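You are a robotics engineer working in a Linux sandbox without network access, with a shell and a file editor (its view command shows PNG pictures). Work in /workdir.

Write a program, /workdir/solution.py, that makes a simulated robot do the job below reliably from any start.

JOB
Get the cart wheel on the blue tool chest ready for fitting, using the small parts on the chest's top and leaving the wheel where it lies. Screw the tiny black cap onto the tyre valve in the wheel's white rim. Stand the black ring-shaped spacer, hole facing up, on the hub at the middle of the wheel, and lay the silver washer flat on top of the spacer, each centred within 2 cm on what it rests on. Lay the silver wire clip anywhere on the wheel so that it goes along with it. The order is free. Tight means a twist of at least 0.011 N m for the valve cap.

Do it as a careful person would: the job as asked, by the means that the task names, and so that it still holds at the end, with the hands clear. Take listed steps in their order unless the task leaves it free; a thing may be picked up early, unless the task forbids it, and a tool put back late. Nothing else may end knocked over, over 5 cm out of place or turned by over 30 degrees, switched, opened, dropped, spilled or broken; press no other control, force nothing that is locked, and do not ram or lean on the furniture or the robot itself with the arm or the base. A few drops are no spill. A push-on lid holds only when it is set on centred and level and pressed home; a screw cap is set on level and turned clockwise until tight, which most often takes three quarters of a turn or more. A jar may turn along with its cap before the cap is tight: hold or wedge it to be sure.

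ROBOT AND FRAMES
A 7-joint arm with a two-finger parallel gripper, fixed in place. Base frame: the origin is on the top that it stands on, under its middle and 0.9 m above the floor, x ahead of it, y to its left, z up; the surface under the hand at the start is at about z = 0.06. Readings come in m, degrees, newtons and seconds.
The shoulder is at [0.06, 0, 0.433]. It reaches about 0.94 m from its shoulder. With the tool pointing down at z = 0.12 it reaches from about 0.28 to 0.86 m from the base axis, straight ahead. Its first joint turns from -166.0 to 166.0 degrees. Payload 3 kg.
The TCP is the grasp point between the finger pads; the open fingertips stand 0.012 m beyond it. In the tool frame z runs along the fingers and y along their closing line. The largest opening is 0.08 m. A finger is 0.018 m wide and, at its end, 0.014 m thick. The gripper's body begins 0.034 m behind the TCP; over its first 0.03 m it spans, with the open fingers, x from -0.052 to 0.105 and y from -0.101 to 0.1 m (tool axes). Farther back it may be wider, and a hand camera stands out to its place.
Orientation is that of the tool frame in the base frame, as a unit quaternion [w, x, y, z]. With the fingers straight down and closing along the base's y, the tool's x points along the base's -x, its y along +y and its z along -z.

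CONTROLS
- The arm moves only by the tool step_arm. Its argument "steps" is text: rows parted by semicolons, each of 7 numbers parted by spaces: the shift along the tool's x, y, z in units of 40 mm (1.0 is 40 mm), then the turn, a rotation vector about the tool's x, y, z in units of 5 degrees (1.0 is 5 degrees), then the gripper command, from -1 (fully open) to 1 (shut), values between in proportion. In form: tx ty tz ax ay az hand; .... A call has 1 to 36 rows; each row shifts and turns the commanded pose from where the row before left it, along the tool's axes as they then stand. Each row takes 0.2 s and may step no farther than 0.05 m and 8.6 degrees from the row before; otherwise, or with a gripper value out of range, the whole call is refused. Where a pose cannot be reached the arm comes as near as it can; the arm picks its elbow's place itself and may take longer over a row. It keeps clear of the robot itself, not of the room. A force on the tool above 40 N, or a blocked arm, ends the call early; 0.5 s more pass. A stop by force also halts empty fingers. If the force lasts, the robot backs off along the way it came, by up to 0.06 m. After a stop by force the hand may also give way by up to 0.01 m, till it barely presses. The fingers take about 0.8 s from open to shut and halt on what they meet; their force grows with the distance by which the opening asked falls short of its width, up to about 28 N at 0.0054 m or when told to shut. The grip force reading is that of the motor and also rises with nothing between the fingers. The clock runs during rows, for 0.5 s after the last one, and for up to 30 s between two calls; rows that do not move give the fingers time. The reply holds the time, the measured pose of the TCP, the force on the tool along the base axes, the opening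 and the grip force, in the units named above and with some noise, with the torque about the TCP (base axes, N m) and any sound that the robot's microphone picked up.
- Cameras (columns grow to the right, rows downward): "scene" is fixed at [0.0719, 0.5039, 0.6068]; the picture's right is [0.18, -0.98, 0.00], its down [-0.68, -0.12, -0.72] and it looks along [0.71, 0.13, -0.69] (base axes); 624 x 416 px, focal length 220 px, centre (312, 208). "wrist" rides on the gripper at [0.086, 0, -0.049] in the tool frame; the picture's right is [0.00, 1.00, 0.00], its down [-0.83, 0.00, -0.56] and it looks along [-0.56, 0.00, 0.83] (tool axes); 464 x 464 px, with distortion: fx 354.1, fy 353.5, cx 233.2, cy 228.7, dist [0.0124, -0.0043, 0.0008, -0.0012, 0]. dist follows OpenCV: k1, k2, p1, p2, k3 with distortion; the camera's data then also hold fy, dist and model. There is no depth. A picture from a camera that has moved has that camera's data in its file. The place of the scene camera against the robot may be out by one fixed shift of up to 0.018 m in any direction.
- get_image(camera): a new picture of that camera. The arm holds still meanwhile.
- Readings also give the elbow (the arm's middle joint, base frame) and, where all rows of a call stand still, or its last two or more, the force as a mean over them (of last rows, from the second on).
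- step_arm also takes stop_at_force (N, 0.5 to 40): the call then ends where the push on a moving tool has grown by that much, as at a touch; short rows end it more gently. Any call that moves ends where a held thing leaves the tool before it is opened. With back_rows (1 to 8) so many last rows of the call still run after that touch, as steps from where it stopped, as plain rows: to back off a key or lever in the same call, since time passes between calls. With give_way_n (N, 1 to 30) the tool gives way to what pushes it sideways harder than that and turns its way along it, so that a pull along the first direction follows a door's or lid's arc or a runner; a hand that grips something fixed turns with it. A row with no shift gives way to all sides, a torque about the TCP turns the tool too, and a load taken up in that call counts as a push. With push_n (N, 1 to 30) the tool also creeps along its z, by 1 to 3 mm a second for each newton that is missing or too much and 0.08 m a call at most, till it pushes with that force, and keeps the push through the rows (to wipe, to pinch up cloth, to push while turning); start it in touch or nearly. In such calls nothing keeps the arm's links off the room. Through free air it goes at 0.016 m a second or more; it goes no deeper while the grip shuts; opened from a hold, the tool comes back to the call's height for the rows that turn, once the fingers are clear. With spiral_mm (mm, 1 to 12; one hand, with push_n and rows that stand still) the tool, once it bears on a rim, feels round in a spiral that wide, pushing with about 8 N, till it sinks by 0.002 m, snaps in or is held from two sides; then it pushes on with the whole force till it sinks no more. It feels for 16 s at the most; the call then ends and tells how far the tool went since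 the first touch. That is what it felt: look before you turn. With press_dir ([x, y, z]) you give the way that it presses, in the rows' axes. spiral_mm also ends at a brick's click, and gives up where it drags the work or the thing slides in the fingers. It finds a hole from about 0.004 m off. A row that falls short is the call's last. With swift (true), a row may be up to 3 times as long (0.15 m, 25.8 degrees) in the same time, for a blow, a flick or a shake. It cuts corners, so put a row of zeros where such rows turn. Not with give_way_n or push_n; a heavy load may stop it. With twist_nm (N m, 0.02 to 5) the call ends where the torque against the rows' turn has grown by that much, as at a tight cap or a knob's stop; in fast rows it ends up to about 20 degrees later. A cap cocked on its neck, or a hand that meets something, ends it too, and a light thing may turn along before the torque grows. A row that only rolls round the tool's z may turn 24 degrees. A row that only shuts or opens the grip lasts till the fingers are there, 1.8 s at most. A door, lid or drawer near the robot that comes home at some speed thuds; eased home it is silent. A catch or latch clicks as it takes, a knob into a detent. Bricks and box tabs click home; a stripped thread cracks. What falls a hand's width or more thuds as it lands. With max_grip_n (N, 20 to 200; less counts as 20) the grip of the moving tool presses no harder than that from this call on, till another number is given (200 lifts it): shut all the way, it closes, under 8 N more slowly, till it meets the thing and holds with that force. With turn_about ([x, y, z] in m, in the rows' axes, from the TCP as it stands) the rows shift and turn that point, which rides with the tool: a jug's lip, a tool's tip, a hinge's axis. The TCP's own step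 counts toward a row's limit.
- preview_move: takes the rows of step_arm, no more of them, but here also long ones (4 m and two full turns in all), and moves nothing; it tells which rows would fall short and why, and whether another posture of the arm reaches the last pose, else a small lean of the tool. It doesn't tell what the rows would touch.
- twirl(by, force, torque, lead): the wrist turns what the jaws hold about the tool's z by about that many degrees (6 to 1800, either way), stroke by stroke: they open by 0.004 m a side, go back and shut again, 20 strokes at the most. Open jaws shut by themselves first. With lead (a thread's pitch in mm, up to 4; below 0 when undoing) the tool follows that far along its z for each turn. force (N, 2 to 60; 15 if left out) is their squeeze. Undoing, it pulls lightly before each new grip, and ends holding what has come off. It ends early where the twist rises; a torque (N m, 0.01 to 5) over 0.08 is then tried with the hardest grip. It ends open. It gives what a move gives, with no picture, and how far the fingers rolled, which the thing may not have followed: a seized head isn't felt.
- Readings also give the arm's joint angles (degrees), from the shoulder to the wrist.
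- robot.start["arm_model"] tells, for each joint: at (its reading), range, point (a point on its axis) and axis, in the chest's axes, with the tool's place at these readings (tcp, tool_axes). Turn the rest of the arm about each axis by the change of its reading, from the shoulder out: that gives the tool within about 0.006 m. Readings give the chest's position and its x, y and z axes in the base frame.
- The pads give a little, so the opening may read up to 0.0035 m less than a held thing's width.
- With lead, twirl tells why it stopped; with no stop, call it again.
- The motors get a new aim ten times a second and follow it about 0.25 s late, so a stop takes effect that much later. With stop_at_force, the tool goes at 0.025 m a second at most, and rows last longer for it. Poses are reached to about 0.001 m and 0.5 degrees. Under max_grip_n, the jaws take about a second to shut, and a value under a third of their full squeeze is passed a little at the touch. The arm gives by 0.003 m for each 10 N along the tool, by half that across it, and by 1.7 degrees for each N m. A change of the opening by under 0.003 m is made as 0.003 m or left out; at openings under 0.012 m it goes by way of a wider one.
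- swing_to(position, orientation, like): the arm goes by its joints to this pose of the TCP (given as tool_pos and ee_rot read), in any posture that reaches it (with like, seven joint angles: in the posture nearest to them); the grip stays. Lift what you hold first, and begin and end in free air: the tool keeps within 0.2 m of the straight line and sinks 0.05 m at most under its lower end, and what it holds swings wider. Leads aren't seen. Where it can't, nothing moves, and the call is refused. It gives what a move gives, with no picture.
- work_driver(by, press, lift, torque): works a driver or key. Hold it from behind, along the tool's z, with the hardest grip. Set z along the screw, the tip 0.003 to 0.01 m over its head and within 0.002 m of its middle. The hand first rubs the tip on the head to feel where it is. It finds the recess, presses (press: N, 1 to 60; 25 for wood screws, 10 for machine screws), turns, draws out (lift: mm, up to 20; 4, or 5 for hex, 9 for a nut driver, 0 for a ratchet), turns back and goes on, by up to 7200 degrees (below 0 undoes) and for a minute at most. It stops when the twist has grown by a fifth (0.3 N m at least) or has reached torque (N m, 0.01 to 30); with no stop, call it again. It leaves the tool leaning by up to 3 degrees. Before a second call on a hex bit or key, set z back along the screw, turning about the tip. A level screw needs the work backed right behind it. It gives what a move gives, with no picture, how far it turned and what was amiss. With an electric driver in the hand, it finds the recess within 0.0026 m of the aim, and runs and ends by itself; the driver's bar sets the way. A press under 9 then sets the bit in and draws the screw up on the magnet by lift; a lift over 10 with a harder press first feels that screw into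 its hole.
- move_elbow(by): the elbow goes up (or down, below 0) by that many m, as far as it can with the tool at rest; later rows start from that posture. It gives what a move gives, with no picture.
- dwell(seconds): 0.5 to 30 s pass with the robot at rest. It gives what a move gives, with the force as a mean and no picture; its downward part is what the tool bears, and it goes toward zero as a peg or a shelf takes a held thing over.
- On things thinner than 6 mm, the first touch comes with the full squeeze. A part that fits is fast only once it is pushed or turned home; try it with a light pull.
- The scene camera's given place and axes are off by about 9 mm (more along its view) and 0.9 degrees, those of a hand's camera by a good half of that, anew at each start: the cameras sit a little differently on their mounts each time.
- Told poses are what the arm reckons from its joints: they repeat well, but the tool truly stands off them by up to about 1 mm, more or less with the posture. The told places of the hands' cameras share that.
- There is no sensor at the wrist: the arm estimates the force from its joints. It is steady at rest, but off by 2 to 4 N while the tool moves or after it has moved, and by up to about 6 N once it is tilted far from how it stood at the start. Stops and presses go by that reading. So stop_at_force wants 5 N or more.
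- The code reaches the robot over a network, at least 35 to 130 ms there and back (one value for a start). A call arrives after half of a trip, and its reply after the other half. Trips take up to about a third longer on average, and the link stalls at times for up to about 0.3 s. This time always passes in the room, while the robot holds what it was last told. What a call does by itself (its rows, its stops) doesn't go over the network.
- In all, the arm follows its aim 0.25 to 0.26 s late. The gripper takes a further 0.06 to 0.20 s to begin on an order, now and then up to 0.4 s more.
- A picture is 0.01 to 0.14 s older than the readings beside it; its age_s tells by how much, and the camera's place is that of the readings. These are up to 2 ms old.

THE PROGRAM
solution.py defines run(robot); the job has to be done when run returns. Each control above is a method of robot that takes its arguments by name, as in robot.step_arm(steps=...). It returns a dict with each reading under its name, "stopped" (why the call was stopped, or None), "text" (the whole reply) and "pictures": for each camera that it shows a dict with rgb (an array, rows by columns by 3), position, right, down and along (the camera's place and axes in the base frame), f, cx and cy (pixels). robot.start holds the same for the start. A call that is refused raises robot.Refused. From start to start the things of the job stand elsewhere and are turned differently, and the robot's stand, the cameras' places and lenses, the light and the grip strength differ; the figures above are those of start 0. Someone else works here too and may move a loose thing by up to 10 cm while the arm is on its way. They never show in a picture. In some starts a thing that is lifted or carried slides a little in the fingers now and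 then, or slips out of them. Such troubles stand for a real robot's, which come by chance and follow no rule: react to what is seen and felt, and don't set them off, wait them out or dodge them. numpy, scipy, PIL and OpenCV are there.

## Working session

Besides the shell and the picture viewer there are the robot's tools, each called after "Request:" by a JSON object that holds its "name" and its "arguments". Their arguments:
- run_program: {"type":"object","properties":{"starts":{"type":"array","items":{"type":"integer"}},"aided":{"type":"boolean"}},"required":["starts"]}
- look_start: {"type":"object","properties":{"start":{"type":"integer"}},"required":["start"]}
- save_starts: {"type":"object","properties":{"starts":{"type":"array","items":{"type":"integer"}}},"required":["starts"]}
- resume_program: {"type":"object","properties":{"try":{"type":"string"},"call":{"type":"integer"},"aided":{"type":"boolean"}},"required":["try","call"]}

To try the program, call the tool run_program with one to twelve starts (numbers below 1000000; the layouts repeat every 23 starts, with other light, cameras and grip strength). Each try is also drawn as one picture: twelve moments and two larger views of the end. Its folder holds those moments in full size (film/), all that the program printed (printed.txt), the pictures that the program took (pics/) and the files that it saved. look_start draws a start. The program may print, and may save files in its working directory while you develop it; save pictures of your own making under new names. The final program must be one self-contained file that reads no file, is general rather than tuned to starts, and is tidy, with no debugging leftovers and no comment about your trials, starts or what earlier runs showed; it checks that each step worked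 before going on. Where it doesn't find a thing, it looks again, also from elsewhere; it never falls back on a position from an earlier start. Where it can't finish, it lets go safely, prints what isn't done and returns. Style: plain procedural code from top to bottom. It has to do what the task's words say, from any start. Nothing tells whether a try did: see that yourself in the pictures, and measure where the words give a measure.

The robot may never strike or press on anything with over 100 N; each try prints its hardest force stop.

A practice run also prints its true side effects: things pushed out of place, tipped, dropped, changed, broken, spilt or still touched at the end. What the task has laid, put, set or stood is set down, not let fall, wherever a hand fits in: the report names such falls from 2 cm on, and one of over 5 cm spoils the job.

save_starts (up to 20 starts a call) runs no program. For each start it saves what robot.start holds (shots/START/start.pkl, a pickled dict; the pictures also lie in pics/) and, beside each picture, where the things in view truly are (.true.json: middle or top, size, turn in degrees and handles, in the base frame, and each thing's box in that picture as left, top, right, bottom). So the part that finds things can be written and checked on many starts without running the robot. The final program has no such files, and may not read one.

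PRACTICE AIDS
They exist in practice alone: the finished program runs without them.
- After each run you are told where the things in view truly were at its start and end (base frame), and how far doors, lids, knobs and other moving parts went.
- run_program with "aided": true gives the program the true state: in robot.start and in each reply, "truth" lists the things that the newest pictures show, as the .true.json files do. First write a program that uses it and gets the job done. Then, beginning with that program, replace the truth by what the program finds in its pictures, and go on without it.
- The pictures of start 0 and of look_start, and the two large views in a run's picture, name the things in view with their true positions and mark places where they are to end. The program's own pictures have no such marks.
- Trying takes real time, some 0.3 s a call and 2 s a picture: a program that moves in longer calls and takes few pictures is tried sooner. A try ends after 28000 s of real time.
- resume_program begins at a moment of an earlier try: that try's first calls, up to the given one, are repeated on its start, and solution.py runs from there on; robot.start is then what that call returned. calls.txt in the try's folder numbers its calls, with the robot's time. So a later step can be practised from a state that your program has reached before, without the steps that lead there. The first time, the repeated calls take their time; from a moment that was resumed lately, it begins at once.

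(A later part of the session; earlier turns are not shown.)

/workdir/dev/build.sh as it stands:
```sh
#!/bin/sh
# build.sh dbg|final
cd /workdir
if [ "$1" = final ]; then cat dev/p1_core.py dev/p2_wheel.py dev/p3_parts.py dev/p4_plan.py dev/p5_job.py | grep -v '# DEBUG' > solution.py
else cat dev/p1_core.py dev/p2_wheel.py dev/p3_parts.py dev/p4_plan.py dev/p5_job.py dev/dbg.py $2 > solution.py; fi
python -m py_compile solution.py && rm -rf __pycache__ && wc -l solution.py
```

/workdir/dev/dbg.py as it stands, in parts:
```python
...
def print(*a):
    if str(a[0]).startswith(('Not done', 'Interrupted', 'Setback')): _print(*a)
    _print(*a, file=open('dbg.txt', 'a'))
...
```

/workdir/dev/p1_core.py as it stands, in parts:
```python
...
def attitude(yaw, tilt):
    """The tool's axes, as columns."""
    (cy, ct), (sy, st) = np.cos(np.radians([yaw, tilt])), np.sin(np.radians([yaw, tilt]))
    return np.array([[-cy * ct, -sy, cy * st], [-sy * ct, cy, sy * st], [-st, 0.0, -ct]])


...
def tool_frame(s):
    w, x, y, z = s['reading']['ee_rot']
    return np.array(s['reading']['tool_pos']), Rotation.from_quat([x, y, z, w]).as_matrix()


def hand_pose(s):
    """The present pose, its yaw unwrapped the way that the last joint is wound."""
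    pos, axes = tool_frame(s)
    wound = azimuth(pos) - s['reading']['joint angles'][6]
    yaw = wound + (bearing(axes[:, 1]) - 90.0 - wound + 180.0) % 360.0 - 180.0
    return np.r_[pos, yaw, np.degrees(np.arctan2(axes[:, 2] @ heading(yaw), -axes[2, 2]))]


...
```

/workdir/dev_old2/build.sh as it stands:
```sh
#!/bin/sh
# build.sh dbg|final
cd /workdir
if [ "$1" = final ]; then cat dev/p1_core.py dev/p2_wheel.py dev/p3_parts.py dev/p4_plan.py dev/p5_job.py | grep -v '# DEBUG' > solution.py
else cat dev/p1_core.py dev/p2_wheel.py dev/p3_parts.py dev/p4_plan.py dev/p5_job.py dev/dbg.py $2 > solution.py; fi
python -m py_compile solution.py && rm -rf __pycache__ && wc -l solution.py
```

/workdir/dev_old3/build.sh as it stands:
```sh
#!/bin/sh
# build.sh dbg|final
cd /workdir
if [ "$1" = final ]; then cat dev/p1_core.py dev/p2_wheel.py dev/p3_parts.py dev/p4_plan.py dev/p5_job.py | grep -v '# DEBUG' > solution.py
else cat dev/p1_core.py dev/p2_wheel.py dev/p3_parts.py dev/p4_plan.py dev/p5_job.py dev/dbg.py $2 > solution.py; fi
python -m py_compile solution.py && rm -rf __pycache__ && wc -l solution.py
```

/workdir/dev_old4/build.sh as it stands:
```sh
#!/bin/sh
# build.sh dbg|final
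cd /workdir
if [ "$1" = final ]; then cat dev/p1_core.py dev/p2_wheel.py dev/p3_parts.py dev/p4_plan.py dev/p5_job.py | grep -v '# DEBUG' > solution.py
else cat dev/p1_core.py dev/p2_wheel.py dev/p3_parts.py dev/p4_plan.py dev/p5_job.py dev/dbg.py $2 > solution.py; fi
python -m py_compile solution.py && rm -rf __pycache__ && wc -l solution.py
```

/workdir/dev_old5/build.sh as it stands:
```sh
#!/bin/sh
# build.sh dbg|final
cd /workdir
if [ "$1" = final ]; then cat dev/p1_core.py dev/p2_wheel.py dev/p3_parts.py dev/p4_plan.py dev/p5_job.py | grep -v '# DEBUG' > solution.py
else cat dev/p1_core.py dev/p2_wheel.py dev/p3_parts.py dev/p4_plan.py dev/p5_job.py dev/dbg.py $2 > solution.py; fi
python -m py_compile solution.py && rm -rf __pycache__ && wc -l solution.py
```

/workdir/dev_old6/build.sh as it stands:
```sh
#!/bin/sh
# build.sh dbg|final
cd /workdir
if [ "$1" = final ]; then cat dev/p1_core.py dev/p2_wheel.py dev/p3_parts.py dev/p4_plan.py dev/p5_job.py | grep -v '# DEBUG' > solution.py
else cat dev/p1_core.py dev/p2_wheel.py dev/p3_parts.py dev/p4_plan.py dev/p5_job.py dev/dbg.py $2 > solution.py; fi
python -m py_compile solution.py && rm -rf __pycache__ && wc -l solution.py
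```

```bash
cd /workdir && grep -v '^LOOK' runs/050_start50/dbg.txt | tail -50 | cut -c1-260
```

```text
SEEN 190 examine t=1146 spacer[455 205  94]/0/-49 washer[482 146  58]/48/16 clip[736  37   1]/90/90
SEEN 191 examine t=1150 spacer[455 205  94]/0/-49 washer[482 146  58]/48/16 clip[736  37   1]/90/90
examined [912. -15.   0.] [('cap', 0.06), ('washer', 0.05), ('clip', 0.15)] clip upright [931.4 -21.1   1.7] 263 0
SEEN 195 examine t=1177 spacer[455 205  94]/0/-49 washer[482 146  58]/48/16 clip[736  37   1]/90/90
examined [800. -48.   0.] [('cap', 0.05), ('washer', 0.04), ('clip', 0.19)] clip upright [830.4 -78.1   1.7] 0 90
SEEN 199 examine t=1203 spacer[455 205  94]/0/-49 washer[482 146  58]/48/16 clip[736  37   1]/90/90
examined [867. -35.   0.] [('cap', 0.05), ('washer', 0.05), ('clip', 0.07)] washer upright [881.2 -32.6   1.4] -7.0 0
shift washer [  0.4787   0.1516   0.1375 109.532   12.    ] 0 [0.0055 0.     0.0122] 0.03 -> [  0.538    0.0021   0.0745 109.532   12.    ]
feel 0.0 0.0003 1.2
feel 0.0015 -0.0013 -0.5
feel 0.003 -0.0022 1.1
feel 0.0045 -0.0043 -0.3
1239.8 gripped | pos [0.4787 0.1514 0.1332] ang [109.  12.] w 0.0039 F [ 0.2 -2.1  0.3] stop None
1243.5 FAILED washer it is not in the fingers | pos [0.4915 0.1564 0.1421] ang [109.  12.] w 0.0097 F [ 1.3 -1.5 -0.6] stop None
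Setback with the washer: it is not in the fingers.
SEEN 205 review t=1252 spacer[455 205  94]/0/-49 washer[466 146  48]/0/-8
wheel check 384 384
review {'spacer'} False spacer 0.69 [ 0.     -0.0018  0.    ] washer 0.40 [-0.0005 -0.0005  0.022 ]
changes [(array([ 0.003, -0.055,  0.047]), array([0.0964], dtype=float32)), (array([-0.109 , -0.086 ,  0.0828]), array([0.0072], dtype=float32)), (array([-0.002 , -0.142 ,  0.0807]), array([0.0026], dtype=float32)), (array([ 0.001, -0.015,  0.082]), array([0.0
SEEN 209 examine t=1274 spacer[455 205  94]/0/-49 washer[466 146  48]/0/-8
SEEN 211 examine t=1282 spacer[455 205  94]/0/-49 washer[466 146  48]/0/-8
examined [458. 151.  47.] [('washer', 0.3), ('washer', 0.07)] washer upright [466.2 145.1  48.4] -7.0 0
shift washer [  0.4653   0.1503   0.1205 -80.3379  -4.    ] 0 [-0.0061  0.      0.0117] 0.03 -> [  0.5781  -0.0154   0.0735 -80.3379  -4.    ]
feel 0.0 0.0014 1.5
feel 0.0015 0.0005 6.0
feel 0.003 -0.0002 8.7
1300.8 gripped | pos [0.4655 0.1505 0.1202] ang [-80.  -4.] w 0.0265 F [ 0.  -1.6  3.1] stop None
  1307.4 step_arm STOP row 4: touch {}
1307.4 touch -0.0004 | pos [ 0.5774 -0.0163  0.0731] ang [-81.  -4.] w 0.0265 F [ 0.6 -1.   0. ] stop row 4: touch
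SEEN 214 examine t=1321 spacer[455 205  94]/0/-49 washer[578 -20   1]/0/-14
SEEN 215 examine t=1325 spacer[455 205  94]/0/-49 washer[578 -20   1]/0/-14 clip[736  37   1]/90/90
examined [578. -23.   0.] [('cap', 0.25), ('washer', 0.9), ('clip', 0.21)] washer upright [577.9 -20.6   1.4] -7.0 0
feel 0.0 0.0008 1.4
feel 0.0015 -0.0002 2.7
feel 0.003 -0.0002 9.4
1355.6 gripped | pos [ 0.5787 -0.0206  0.0728] ang [158.   0.] w 0.0281 F [ 0.8 -2.6  3.4] stop None
INJECT 0.06476379234525846
1360.4 FAILED washer injected | pos [0.5111 0.2386 0.1883] ang [158.   0.] w 0.0371 F [ 0.5 -1.3 -0.2] stop None
Setback with the washer: injected.
SEEN 218 review t=1368 spacer[455 205  94]/0/-49 washer[513 241  59]/52/-30
wheel check 384 384
review {'spacer'} False spacer 0.68 [ 0.0002 -0.0018  0.    ] washer 0.41 [ 0.0003 -0.0038  0.022 ]
SEEN 223 examine t=1393 spacer[455 205  94]/0/-49 washer[513 241  59]/52/-30
examined [356.  37.   0.] [('cap', 0.08), ('washer', 0.07), ('clip', 0.29)] clip upright [327.7  62.9   1.7] 138 90
1421.1 FAILED washer a move was out of reach, approached as far as the arm can | pos [ 0.3499 -0.0235  0.2099] ang [151.  -5.] w 0.0800 F [1.7 0.  0.9] stop None
Setback with the washer: a move was out of reach, approached as far as the arm can.
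Interrupted: the hand is stuck
Interrupted: the hand is stuck
Interrupted: the hand is stuck
Not done: the washer is not in its place (a move was out of reach, approached as far as the arm can).
```

```bash
cd /workdir && tail -22 runs/050_start50/calls.txt | cut -c1-420; grep -n 'FAILED washer a move' -B8 runs/050_start47/dbg.txt | cut -c1-220; grep -n 'FAILED washer a move' -B5 runs/050_start50/dbg.txt | cut -c1-220
```

```text
627 1421.9 s step_arm
628 1422.7 s step_arm
629 1423.4 s step_arm
630 1424.2 s step_arm
631 1425.0 s step_arm
632 1425.8 s step_arm
633 1426.5 s step_arm
634 1427.3 s step_arm
635 1428.1 s step_arm
636 1428.9 s step_arm
637 1429.8 s step_arm
638 1430.5 s step_arm
639 1431.3 s step_arm
640 1432.1 s step_arm
641 1432.9 s step_arm
642 1433.6 s step_arm
643 1434.5 s step_arm
644 1435.3 s step_arm
645 1436.0 s step_arm
646 1436.8 s step_arm
647 1437.6 s step_arm
648 1438.4 s step_arm
46-review {'spacer'} False spacer 0.70 [ 0.     -0.0003  0.    ] washer 0.38 [0.002  0.0013 0.022 ]
47-LOOK 28 likely_places t=172
48-changes [(array([ 0.05 , -0.044,  0.047]), array([0.103], dtype=float32)), (array([-0.139 ,  0.017 ,  0.0821]), array([0.0173], dtype=float32)), (array([-0.103 , -0.092 ,  0.0832]), array([0.0104], dtype=float32)), (a
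49-SEEN 29 examine t=177 spacer[486 -48  94]/0/117 washer[536 -93  58]/51/-146
50-LOOK 30 examine t=182
51-SEEN 31 examine t=186 spacer[486 -48  94]/0/117 washer[536 -93  58]/51/-146 clip[ 736 -213    1]/90/90
52-LOOK 32 examine t=190
53-examined [536. -92.  47.] [('washer', 0.15), ('washer', 0.26)] washer upright [535.8 -93.1  60.2] 140 50
54: 203.9 FAILED washer a move was out of reach, approached as far as the arm can | pos [ 0.3519 -0.0317  0.2362] ang [168.  -5.] w 0.0796 F [ 1.  -0.4  2.2] stop None
115-LOOK 62 review t=465
116-LOOK 63 review t=469
117-wheel check 384 384
118-review {'spacer'} False spacer 0.69 [ 0.0002 -0.0018  0.    ] washer 0.41 [ 0.0005 -0.0033  0.022 ]
119-LOOK 64 likely_places t=478
120: 480.9 FAILED washer a move was out of reach, approached as far as the arm can | pos [0.3538 0.036  0.2106] ang [187.  -6.] w 0.0800 F [ 1.4 -1.1  0.4] stop None
--
340-SEEN 223 examine t=1393 spacer[455 205  94]/0/-49 washer[513 241  59]/52/-30
341-LOOK 224 examine t=1401
342-LOOK 225 examine t=1406
343-LOOK 226 examine t=1410
344-examined [356.  37.   0.] [('cap', 0.08), ('washer', 0.07), ('clip', 0.29)] clip upright [327.7  62.9   1.7] 138 90
345:1421.1 FAILED washer a move was out of reach, approached as far as the arm can | pos [ 0.3499 -0.0235  0.2099] ang [151.  -5.] w 0.0800 F [1.7 0.  0.9] stop None
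```

```bash
cd /workdir && grep -n 'passed its limit' -B12 -A8 runs/050_start47/dbg.txt | grep -v LOOK | cut -c1-240; diff dev_old8/p4_plan.py dev/p4_plan.py; diff dev_old8/p5_job.py dev/p5_job.py
```

```text
164-wheel check 384 384
165-review {'spacer'} False spacer 0.69 [ 0.0003 -0.0003  0.    ] washer 0.37 [0.0027 0.     0.022 ]
166-changes [(array([ 0.045, -0.027,  0.047]), array([0.0572], dtype=float32)), (array([-0.131 , -0.041 ,  0.0837]), array([0.0131], dtype=float32)), (array([-0.106 , -0.09  ,  0.0826]), array([0.0085], dtype=float32)), (array([-0.139 , -0.
167-SEEN 117 examine t=614 spacer[486 -48  94]/0/117 washer[537 -84  48]/0/-159
169-SEEN 119 examine t=622 spacer[486 -48  94]/0/117 washer[537 -84  48]/0/-159 clip[ 736 -213    1]/90/90
171-examined [531. -75.  47.] [('washer', 0.38), ('washer', 0.1)] washer upright [537.5 -84.1  49. ] -7.0 0
172-sweep [  0.5334  -0.0812   0.1205 -35.4583   0.    ] [  0.5023  -0.0928   0.1205 -70.4583   0.    ]
173-  665.8 step_arm STOP row 3: touch {}
174- 665.8 on it | pos [ 0.5337 -0.0819  0.122 ] ang [-35.   0.] w 0.0000 F [0.3 0.1 0.5] stop row 3: touch
175:  667.8 step_arm STOP row 7: the force on the tool passed its limit at 40 N (the readings ar {}
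176: 667.8 swept | pos [ 0.5271 -0.0846  0.1221] ang [-43.   0.] w 0.0000 F [-0.1  1.6  1. ] stop row 7: the force on the tool passed its limit at 40 N (the readings ar
177: 667.8 FAILED washer it had to be drawn clear first | pos [ 0.5271 -0.0846  0.1221] ang [-43.   0.] w 0.0000 F [-0.1  1.6  1. ] stop row 7: the force on the tool passed its limit at 40 N (the readings ar
178-Setback with the washer: it had to be drawn clear first.
179-SEEN 121 review t=681 spacer[486 -48  94]/0/117 washer[533 -86  48]/0/-164
183-wheel check 384 384
184-review {'spacer'} False spacer 0.70 [ 0.0003 -0.0005  0.    ] washer 0.39 [0.0025 0.0008 0.022 ]
185-changes [(array([ 0.046, -0.028,  0.047]), array([0.0566], dtype=float32)), (array([ 0.04 , -0.047,  0.047]), array([0.0321], dtype=float32)), (array([ 0.05 , -0.009,  0.047]), array([0.0175], dtype=float32)), (array([-0.105 , -0.092 , 
--
303-shift washer [  0.5258  -0.0871   0.1215 -51.2147   0.    ] 0 [-0.008   0.      0.0115] 0.03 -> [  0.6533  -0.2644   0.0735 -51.2147   0.    ]
304-feel 0.0 0.0006 4.2
305-feel 0.0015 -0.0006 5.7
306-feel 0.003 -0.0019 8.2
307-feel 0.0045 -0.0019 12.8
308:  1156.3 step_arm STOP row 1: the force on the tool passed its limit at 70 N (the readings ar {}
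309:1156.3 gripped | pos [ 0.5253 -0.0873  0.1196] ang [-51.  -0.] w 0.0264 F [ 0.6 -1.7  1.3] stop row 1: the force on the tool passed its limit at 70 N (the readings ar
310-1158.8 FAILED washer it is not in the fingers | pos [ 0.6546 -0.2636  0.0883] ang [-51.  -0.] w 0.0000 F [ 2.2 -0.1  1.3] stop None
311-Setback with the washer: it is not in the fingers.
312-SEEN 193 review t=1172 spacer[486 -48  94]/0/117 washer[512 -67  48]/180/145
316-wheel check 384 384
317-review {'spacer'} False spacer 0.70 [ 0.0002 -0.0003  0.    ] washer 0.38 [0.001 0.002 0.022]
156c156
<     """Poses in which the shut fingers push a part round the floor of the wheel's dish, or None."""
---
>     """Poses in which the shut fingers draw a part along the floor of the wheel's dish, away from the valve, or None."""
158,165c158,164
<     for length, inward, tilt, way, yaw in itertools.product((0.035, 0.02), (0.002, 0.005, -0.004, 0.008, -0.01),
<                                                             sorted(TILTS, key=abs), (-1, 1),
<                                                             yaws_along(side, part['pos'])):
<         radius, tip = radial - inward, (TIP + PAD * abs(np.tan(np.radians(tilt)))) * UP
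<         turns = way * np.degrees((np.linspace(0.0, length, 6) - RADIUS[part['kind']] - 0.018) / radius)
<         poses = [pose_for(tip, s['wheel'] + radius * heading(side + turn) + (DISH_H + 0.001) * UP, yaw + turn, tilt)
<                  for turn in turns]
<         if all(fits(s, pose, 0.002, 0.001, part['kind']) for pose in poses):
---
>     way = np.copysign(1.0, heading(side - s['valve_angle'])[1])
>     for ahead, last, inward, tilt, yaw in itertools.product((0, 8, 16, 22), (0.048, 0.054, 0.06), (0.005, -0.005, -0.012),
>                                                             sorted(TILTS, key=abs), yaws_along(side, part['pos'])):
>         tip = (TIP + PAD * abs(np.tan(np.radians(tilt)))) * UP
>         poses = [pose_for(tip, s['wheel'] + radius * heading(side + way * turn) + DISH_H * UP, yaw + way * turn, tilt)
>                  for radius, turn in np.linspace((radial - inward, ahead), (last, ahead + 35), 6)]
>         if all(fits(s, pose + 0.001 * RISE, 0.002, 0.001, part['kind']) for pose in poses):
87c87
<     """Move away the part that keeps the hand from this one, and then this one; else push it along the dish."""
---
>     """Move away the part that keeps the hand from this one, and then this one; else draw it along the dish."""
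98,99c98,101
<     come_down(s, poses[0], 0.0)
<     move(s, *poses, step=0.003, stop_at_force=6)
---
>     come_down(s, poses[0], stature(part) + 0.002)
>     move(s, poses[0], step=0.0015, stop_at_force=5)
>     note(s, 'on it')  # DEBUG
>     move(s, *(at_height(pose, hand_pose(s)[2]) for pose in poses), step=0.002, push_n=5)
101c103
<     raise Failed('it had to be pushed clear first')
---
>     raise Failed('it had to be drawn clear first')
```

```bash
cd /workdir && sed -n 615,628p runs/050_start50/calls.txt; cat dev/x9.py
```

```text
615 1392.6 s step_arm
616 1392.7 s get_image
617 1394.2 s step_arm
618 1397.2 s swing_to
619 1401.4 s step_arm
620 1401.5 s get_image
621 1405.7 s step_arm
622 1405.8 s get_image
623 1409.9 s step_arm
624 1410.0 s get_image
625 1420.3 s step_arm
626 1421.1 s step_arm
627 1421.9 s step_arm
628 1422.7 s step_arm


# fault injection: the fingers open part way along the first carry of each part to the wheel
INJECT = dict(cap=0.9, spacer=0.7, washer=1.0, clip=1.0)
DROP = []
_carry, _send_rows = carry, send_rows
def carry(s, pose):
    global rng
    if 'rng' not in globals(): rng = np.random.default_rng(int(abs(s['mount'][0]) * 1e7))
    if sys._getframe(1).f_code.co_name == 'bring_to_wheel' and rng.random() < INJECT.pop(s['held']['part']['kind'], 0):
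        fs = np.linspace(0, 1, 100); rs = gap(np.linspace(hand_pose(s), pose, 100), s['wheel'])
        DROP.append(max(0.12, fs[np.argmax(rs < rng.uniform(0.15, 0.21))]))
    _carry(s, pose)
def send_rows(s, rows, **options):
    if not DROP: return _send_rows(s, rows, **options)
    k = int(DROP.pop() * len(rows)) - 1
    print('INJECT at row', k, 'of', len(rows))
    s['opening'] = s['held']['width'] + 0.01
    steps = '; '.join(' '.join('%.5f' % v for v in [*row, 1.0 if i < k else 1.0 - s['opening'] / 0.04]) for i, row in enumerate(rows))
    return command(s, 'step_arm', steps=steps, **options)
```

```bash
cd /workdir
cat > dev/x15.py <<'EOF'


def run(robot):
    s = {'robot': robot, 'reading': robot.start, 'aim': None, 'opening': 0.08, 'mount': np.zeros(6), 'top': 0.06}
    print(robot.start['text'])
    def preview(pose):
        pos, axes = tool_frame(s)
        last, rows = np.r_[pos, hand_pose(s)[3:]], []
        count = np.ceil(max(np.linalg.norm((pose - last)[:3]) / 0.04, np.linalg.norm((pose - last)[3:]) / 7.5, 1))
        for last in np.linspace(last, pose, int(count) + 1)[1:]:
            after = attitude(*last[3:])
            turn = Rotation.from_matrix(axes.T @ after).as_rotvec(degrees=True)
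            rows.append([*(axes.T @ (last[:3] - pos) / 0.04), *(turn / 5.0)])
            pos, axes = last[:3], after
        r = robot.preview_move(steps='; '.join(' '.join('%.5f' % v for v in [*row, -1]) for row in rows))
        print(pose, {k: v for k, v in r.items() if k not in ('pictures', 'truth', 'text')})
    here = hand_pose(s)
    for d in ([0, 0, .06, 0, 0], [0.05, 0, 0, 0, 0], [-0.05, 0, 0, 0, 0], [0, 0, 0, 20, 0], [0, 0, 0, -20, 0], [0.05, 0, 0.05, 0, 0]):
        preview(here + d)
    print(robot.start.get('arm_model'))
EOF
sh dev/build.sh dbg dev/x15.py
```

```text
1559 solution.py
```

Request:
{"name": "resume_program", "arguments": {"try": "runs/050_start50", "call": 625, "aided": true}}

```text
start 50: the program ran to its end; ended at 1421 s after 6 calls; force stops 0; side effects: none; picture: runs/051_start50/film.png
truly, at the start (base frame, m): cart wheel middle [0.455, 0.207, 0.103], turned 70.0 degrees; wheel spacer middle [0.765, 0.256, 0.071], turned -48.0 degrees; axle washer middle [0.799, 0.146, 0.061], turned -7.0 degrees; axle clip middle [0.736, 0.037, 0.061], turned 90.0 degrees
truly, at the end (base frame, m): cart wheel middle [0.455, 0.207, 0.103], turned 70.0 degrees; wheel spacer middle [0.455, 0.205, 0.154], turned -49.0 degrees; axle washer middle [0.513, 0.241, 0.119], turned -30.0 degrees; top tool chest drawer middle [0.6, 0.24, -0.03], slid to 0.0 (shut 0.0, open 0.375)
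truly, parts that move: top tool chest drawer slides from 0 (shut) to 375 (open) mm: 0 at the start, 0 to 0 on the way, 0 at the end; second tool chest drawer slides from 0 (shut) to 375 (open) mm: 0 at the start, 0 to 0 on the way, 0 at the end; third tool chest drawer slides from 0 (shut) to 375 (open) mm: 0 at the start, 0 to 0 on the way, 0 at the end; fourth tool chest drawer slides from 0 (shut) to 375 (open) mm: 0 at the start, 0 to 0 on the way, 0 at the end
```

```bash
cd /workdir && cat runs/051_start50/dbg.txt | cut -c1-900
```

```text
time_s: 1420.3
tool_pos: [0.3506, -0.0227, 0.2101]
ee_rot: [0.012, 0.96, -0.275, 0.044]
ft_force: [0.6, 0.5, 0.1]
torque: [0.09, -0.01, -0.01]
gripper_width: 0.08
grip_force: 0.0
joint angles: [37.0, -17.8, -57.2, 173.9, -56.8, 19.0, -113.0]
elbow: [0.059, -0.0878, 0.748]
joints allow a turn about the tool's z of: [230.0, 0.0]
chest position: [0.0001, 0.0001, 0.4329]
chest axes: [[1.0, 0.0, 0.0], [0.0, 1.0, 0.0], [0.0, 0.0, 1.0]]
[  0.3506  -0.0227   0.2701 148.0334  -5.2294] {'stopped': None, 'would fall short': "row 1, 2 (row 1: the arm would meet the robot's body; short by 0.024 m and 0.0 degrees; another posture of the arm reaches the last pose)"}
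[  0.4006  -0.0227   0.2101 148.0334  -5.2294] {'stopped': None, 'every row is in reach': ''}
[  0.3006  -0.0227   0.2101 148.0334  -5.2294] {'stopped': None, 'would fall short': "row 1, 2 (row 1: the arm would meet the robot's body; short by 0.025 m and 0.0 degrees; another posture of the arm reaches the last pose)"}
[  0.3506  -0.0227   0.2101 168.0334  -5.2294] {'stopped': None, 'would fall short': "row 1, 2, 3 (row 1: the arm would meet the robot's body; short by 0.0 m and 3.0 degrees; another posture of the arm reaches the last pose)"}
[  0.3506  -0.0227   0.2101 128.0334  -5.2294] {'stopped': None, 'every row is in reach': ''}
[  0.4006  -0.0227   0.2601 148.0334  -5.2294] {'stopped': None, 'every row is in reach': ''}
{'at': [19.36, -14.7, -40.88, 148.22, -13.81, 43.86, -10.63], 'range': [[-164.0, 164.0], [-99.0, 99.0], [-164.0, 164.0], [6.0, 174.0], [-164.0, 164.0], [-33.0, 179.0], [-209.0, 119.0]], 'point': [[0.06, 0.0, 0.0], [0.06, 0.0, 0.0], [-0.0156, -0.0266, 0.3057], [0.0592, -0.0575, 0.3215], [0.374, -0.1359, 0.1], [0.374, -0.1359, 0.1], [0.4605, -0.1519, -0.007]], 'axis': [[0.0, 0.0, 1.0], [-0.3315, 0.9434, 0.0], [-0.2393, -0.0841, 0.9673], [0.3466, 0.9232, 0.166], [0.6811, -0.126, -0.7212], [0.1826, 0.9832, 0.0007], [-0.0002, 0.0007, -1.0]], 'slides': [False, False, False, False, False, False, False], 'tcp': [0.4604, -0.1518, -0.107], 'tool_axes': [[-1.0, -0.002, 0.0002], [-0.002, 1.0, 0.0007], [-0.0002, 0.0007, -1.0]]}
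```

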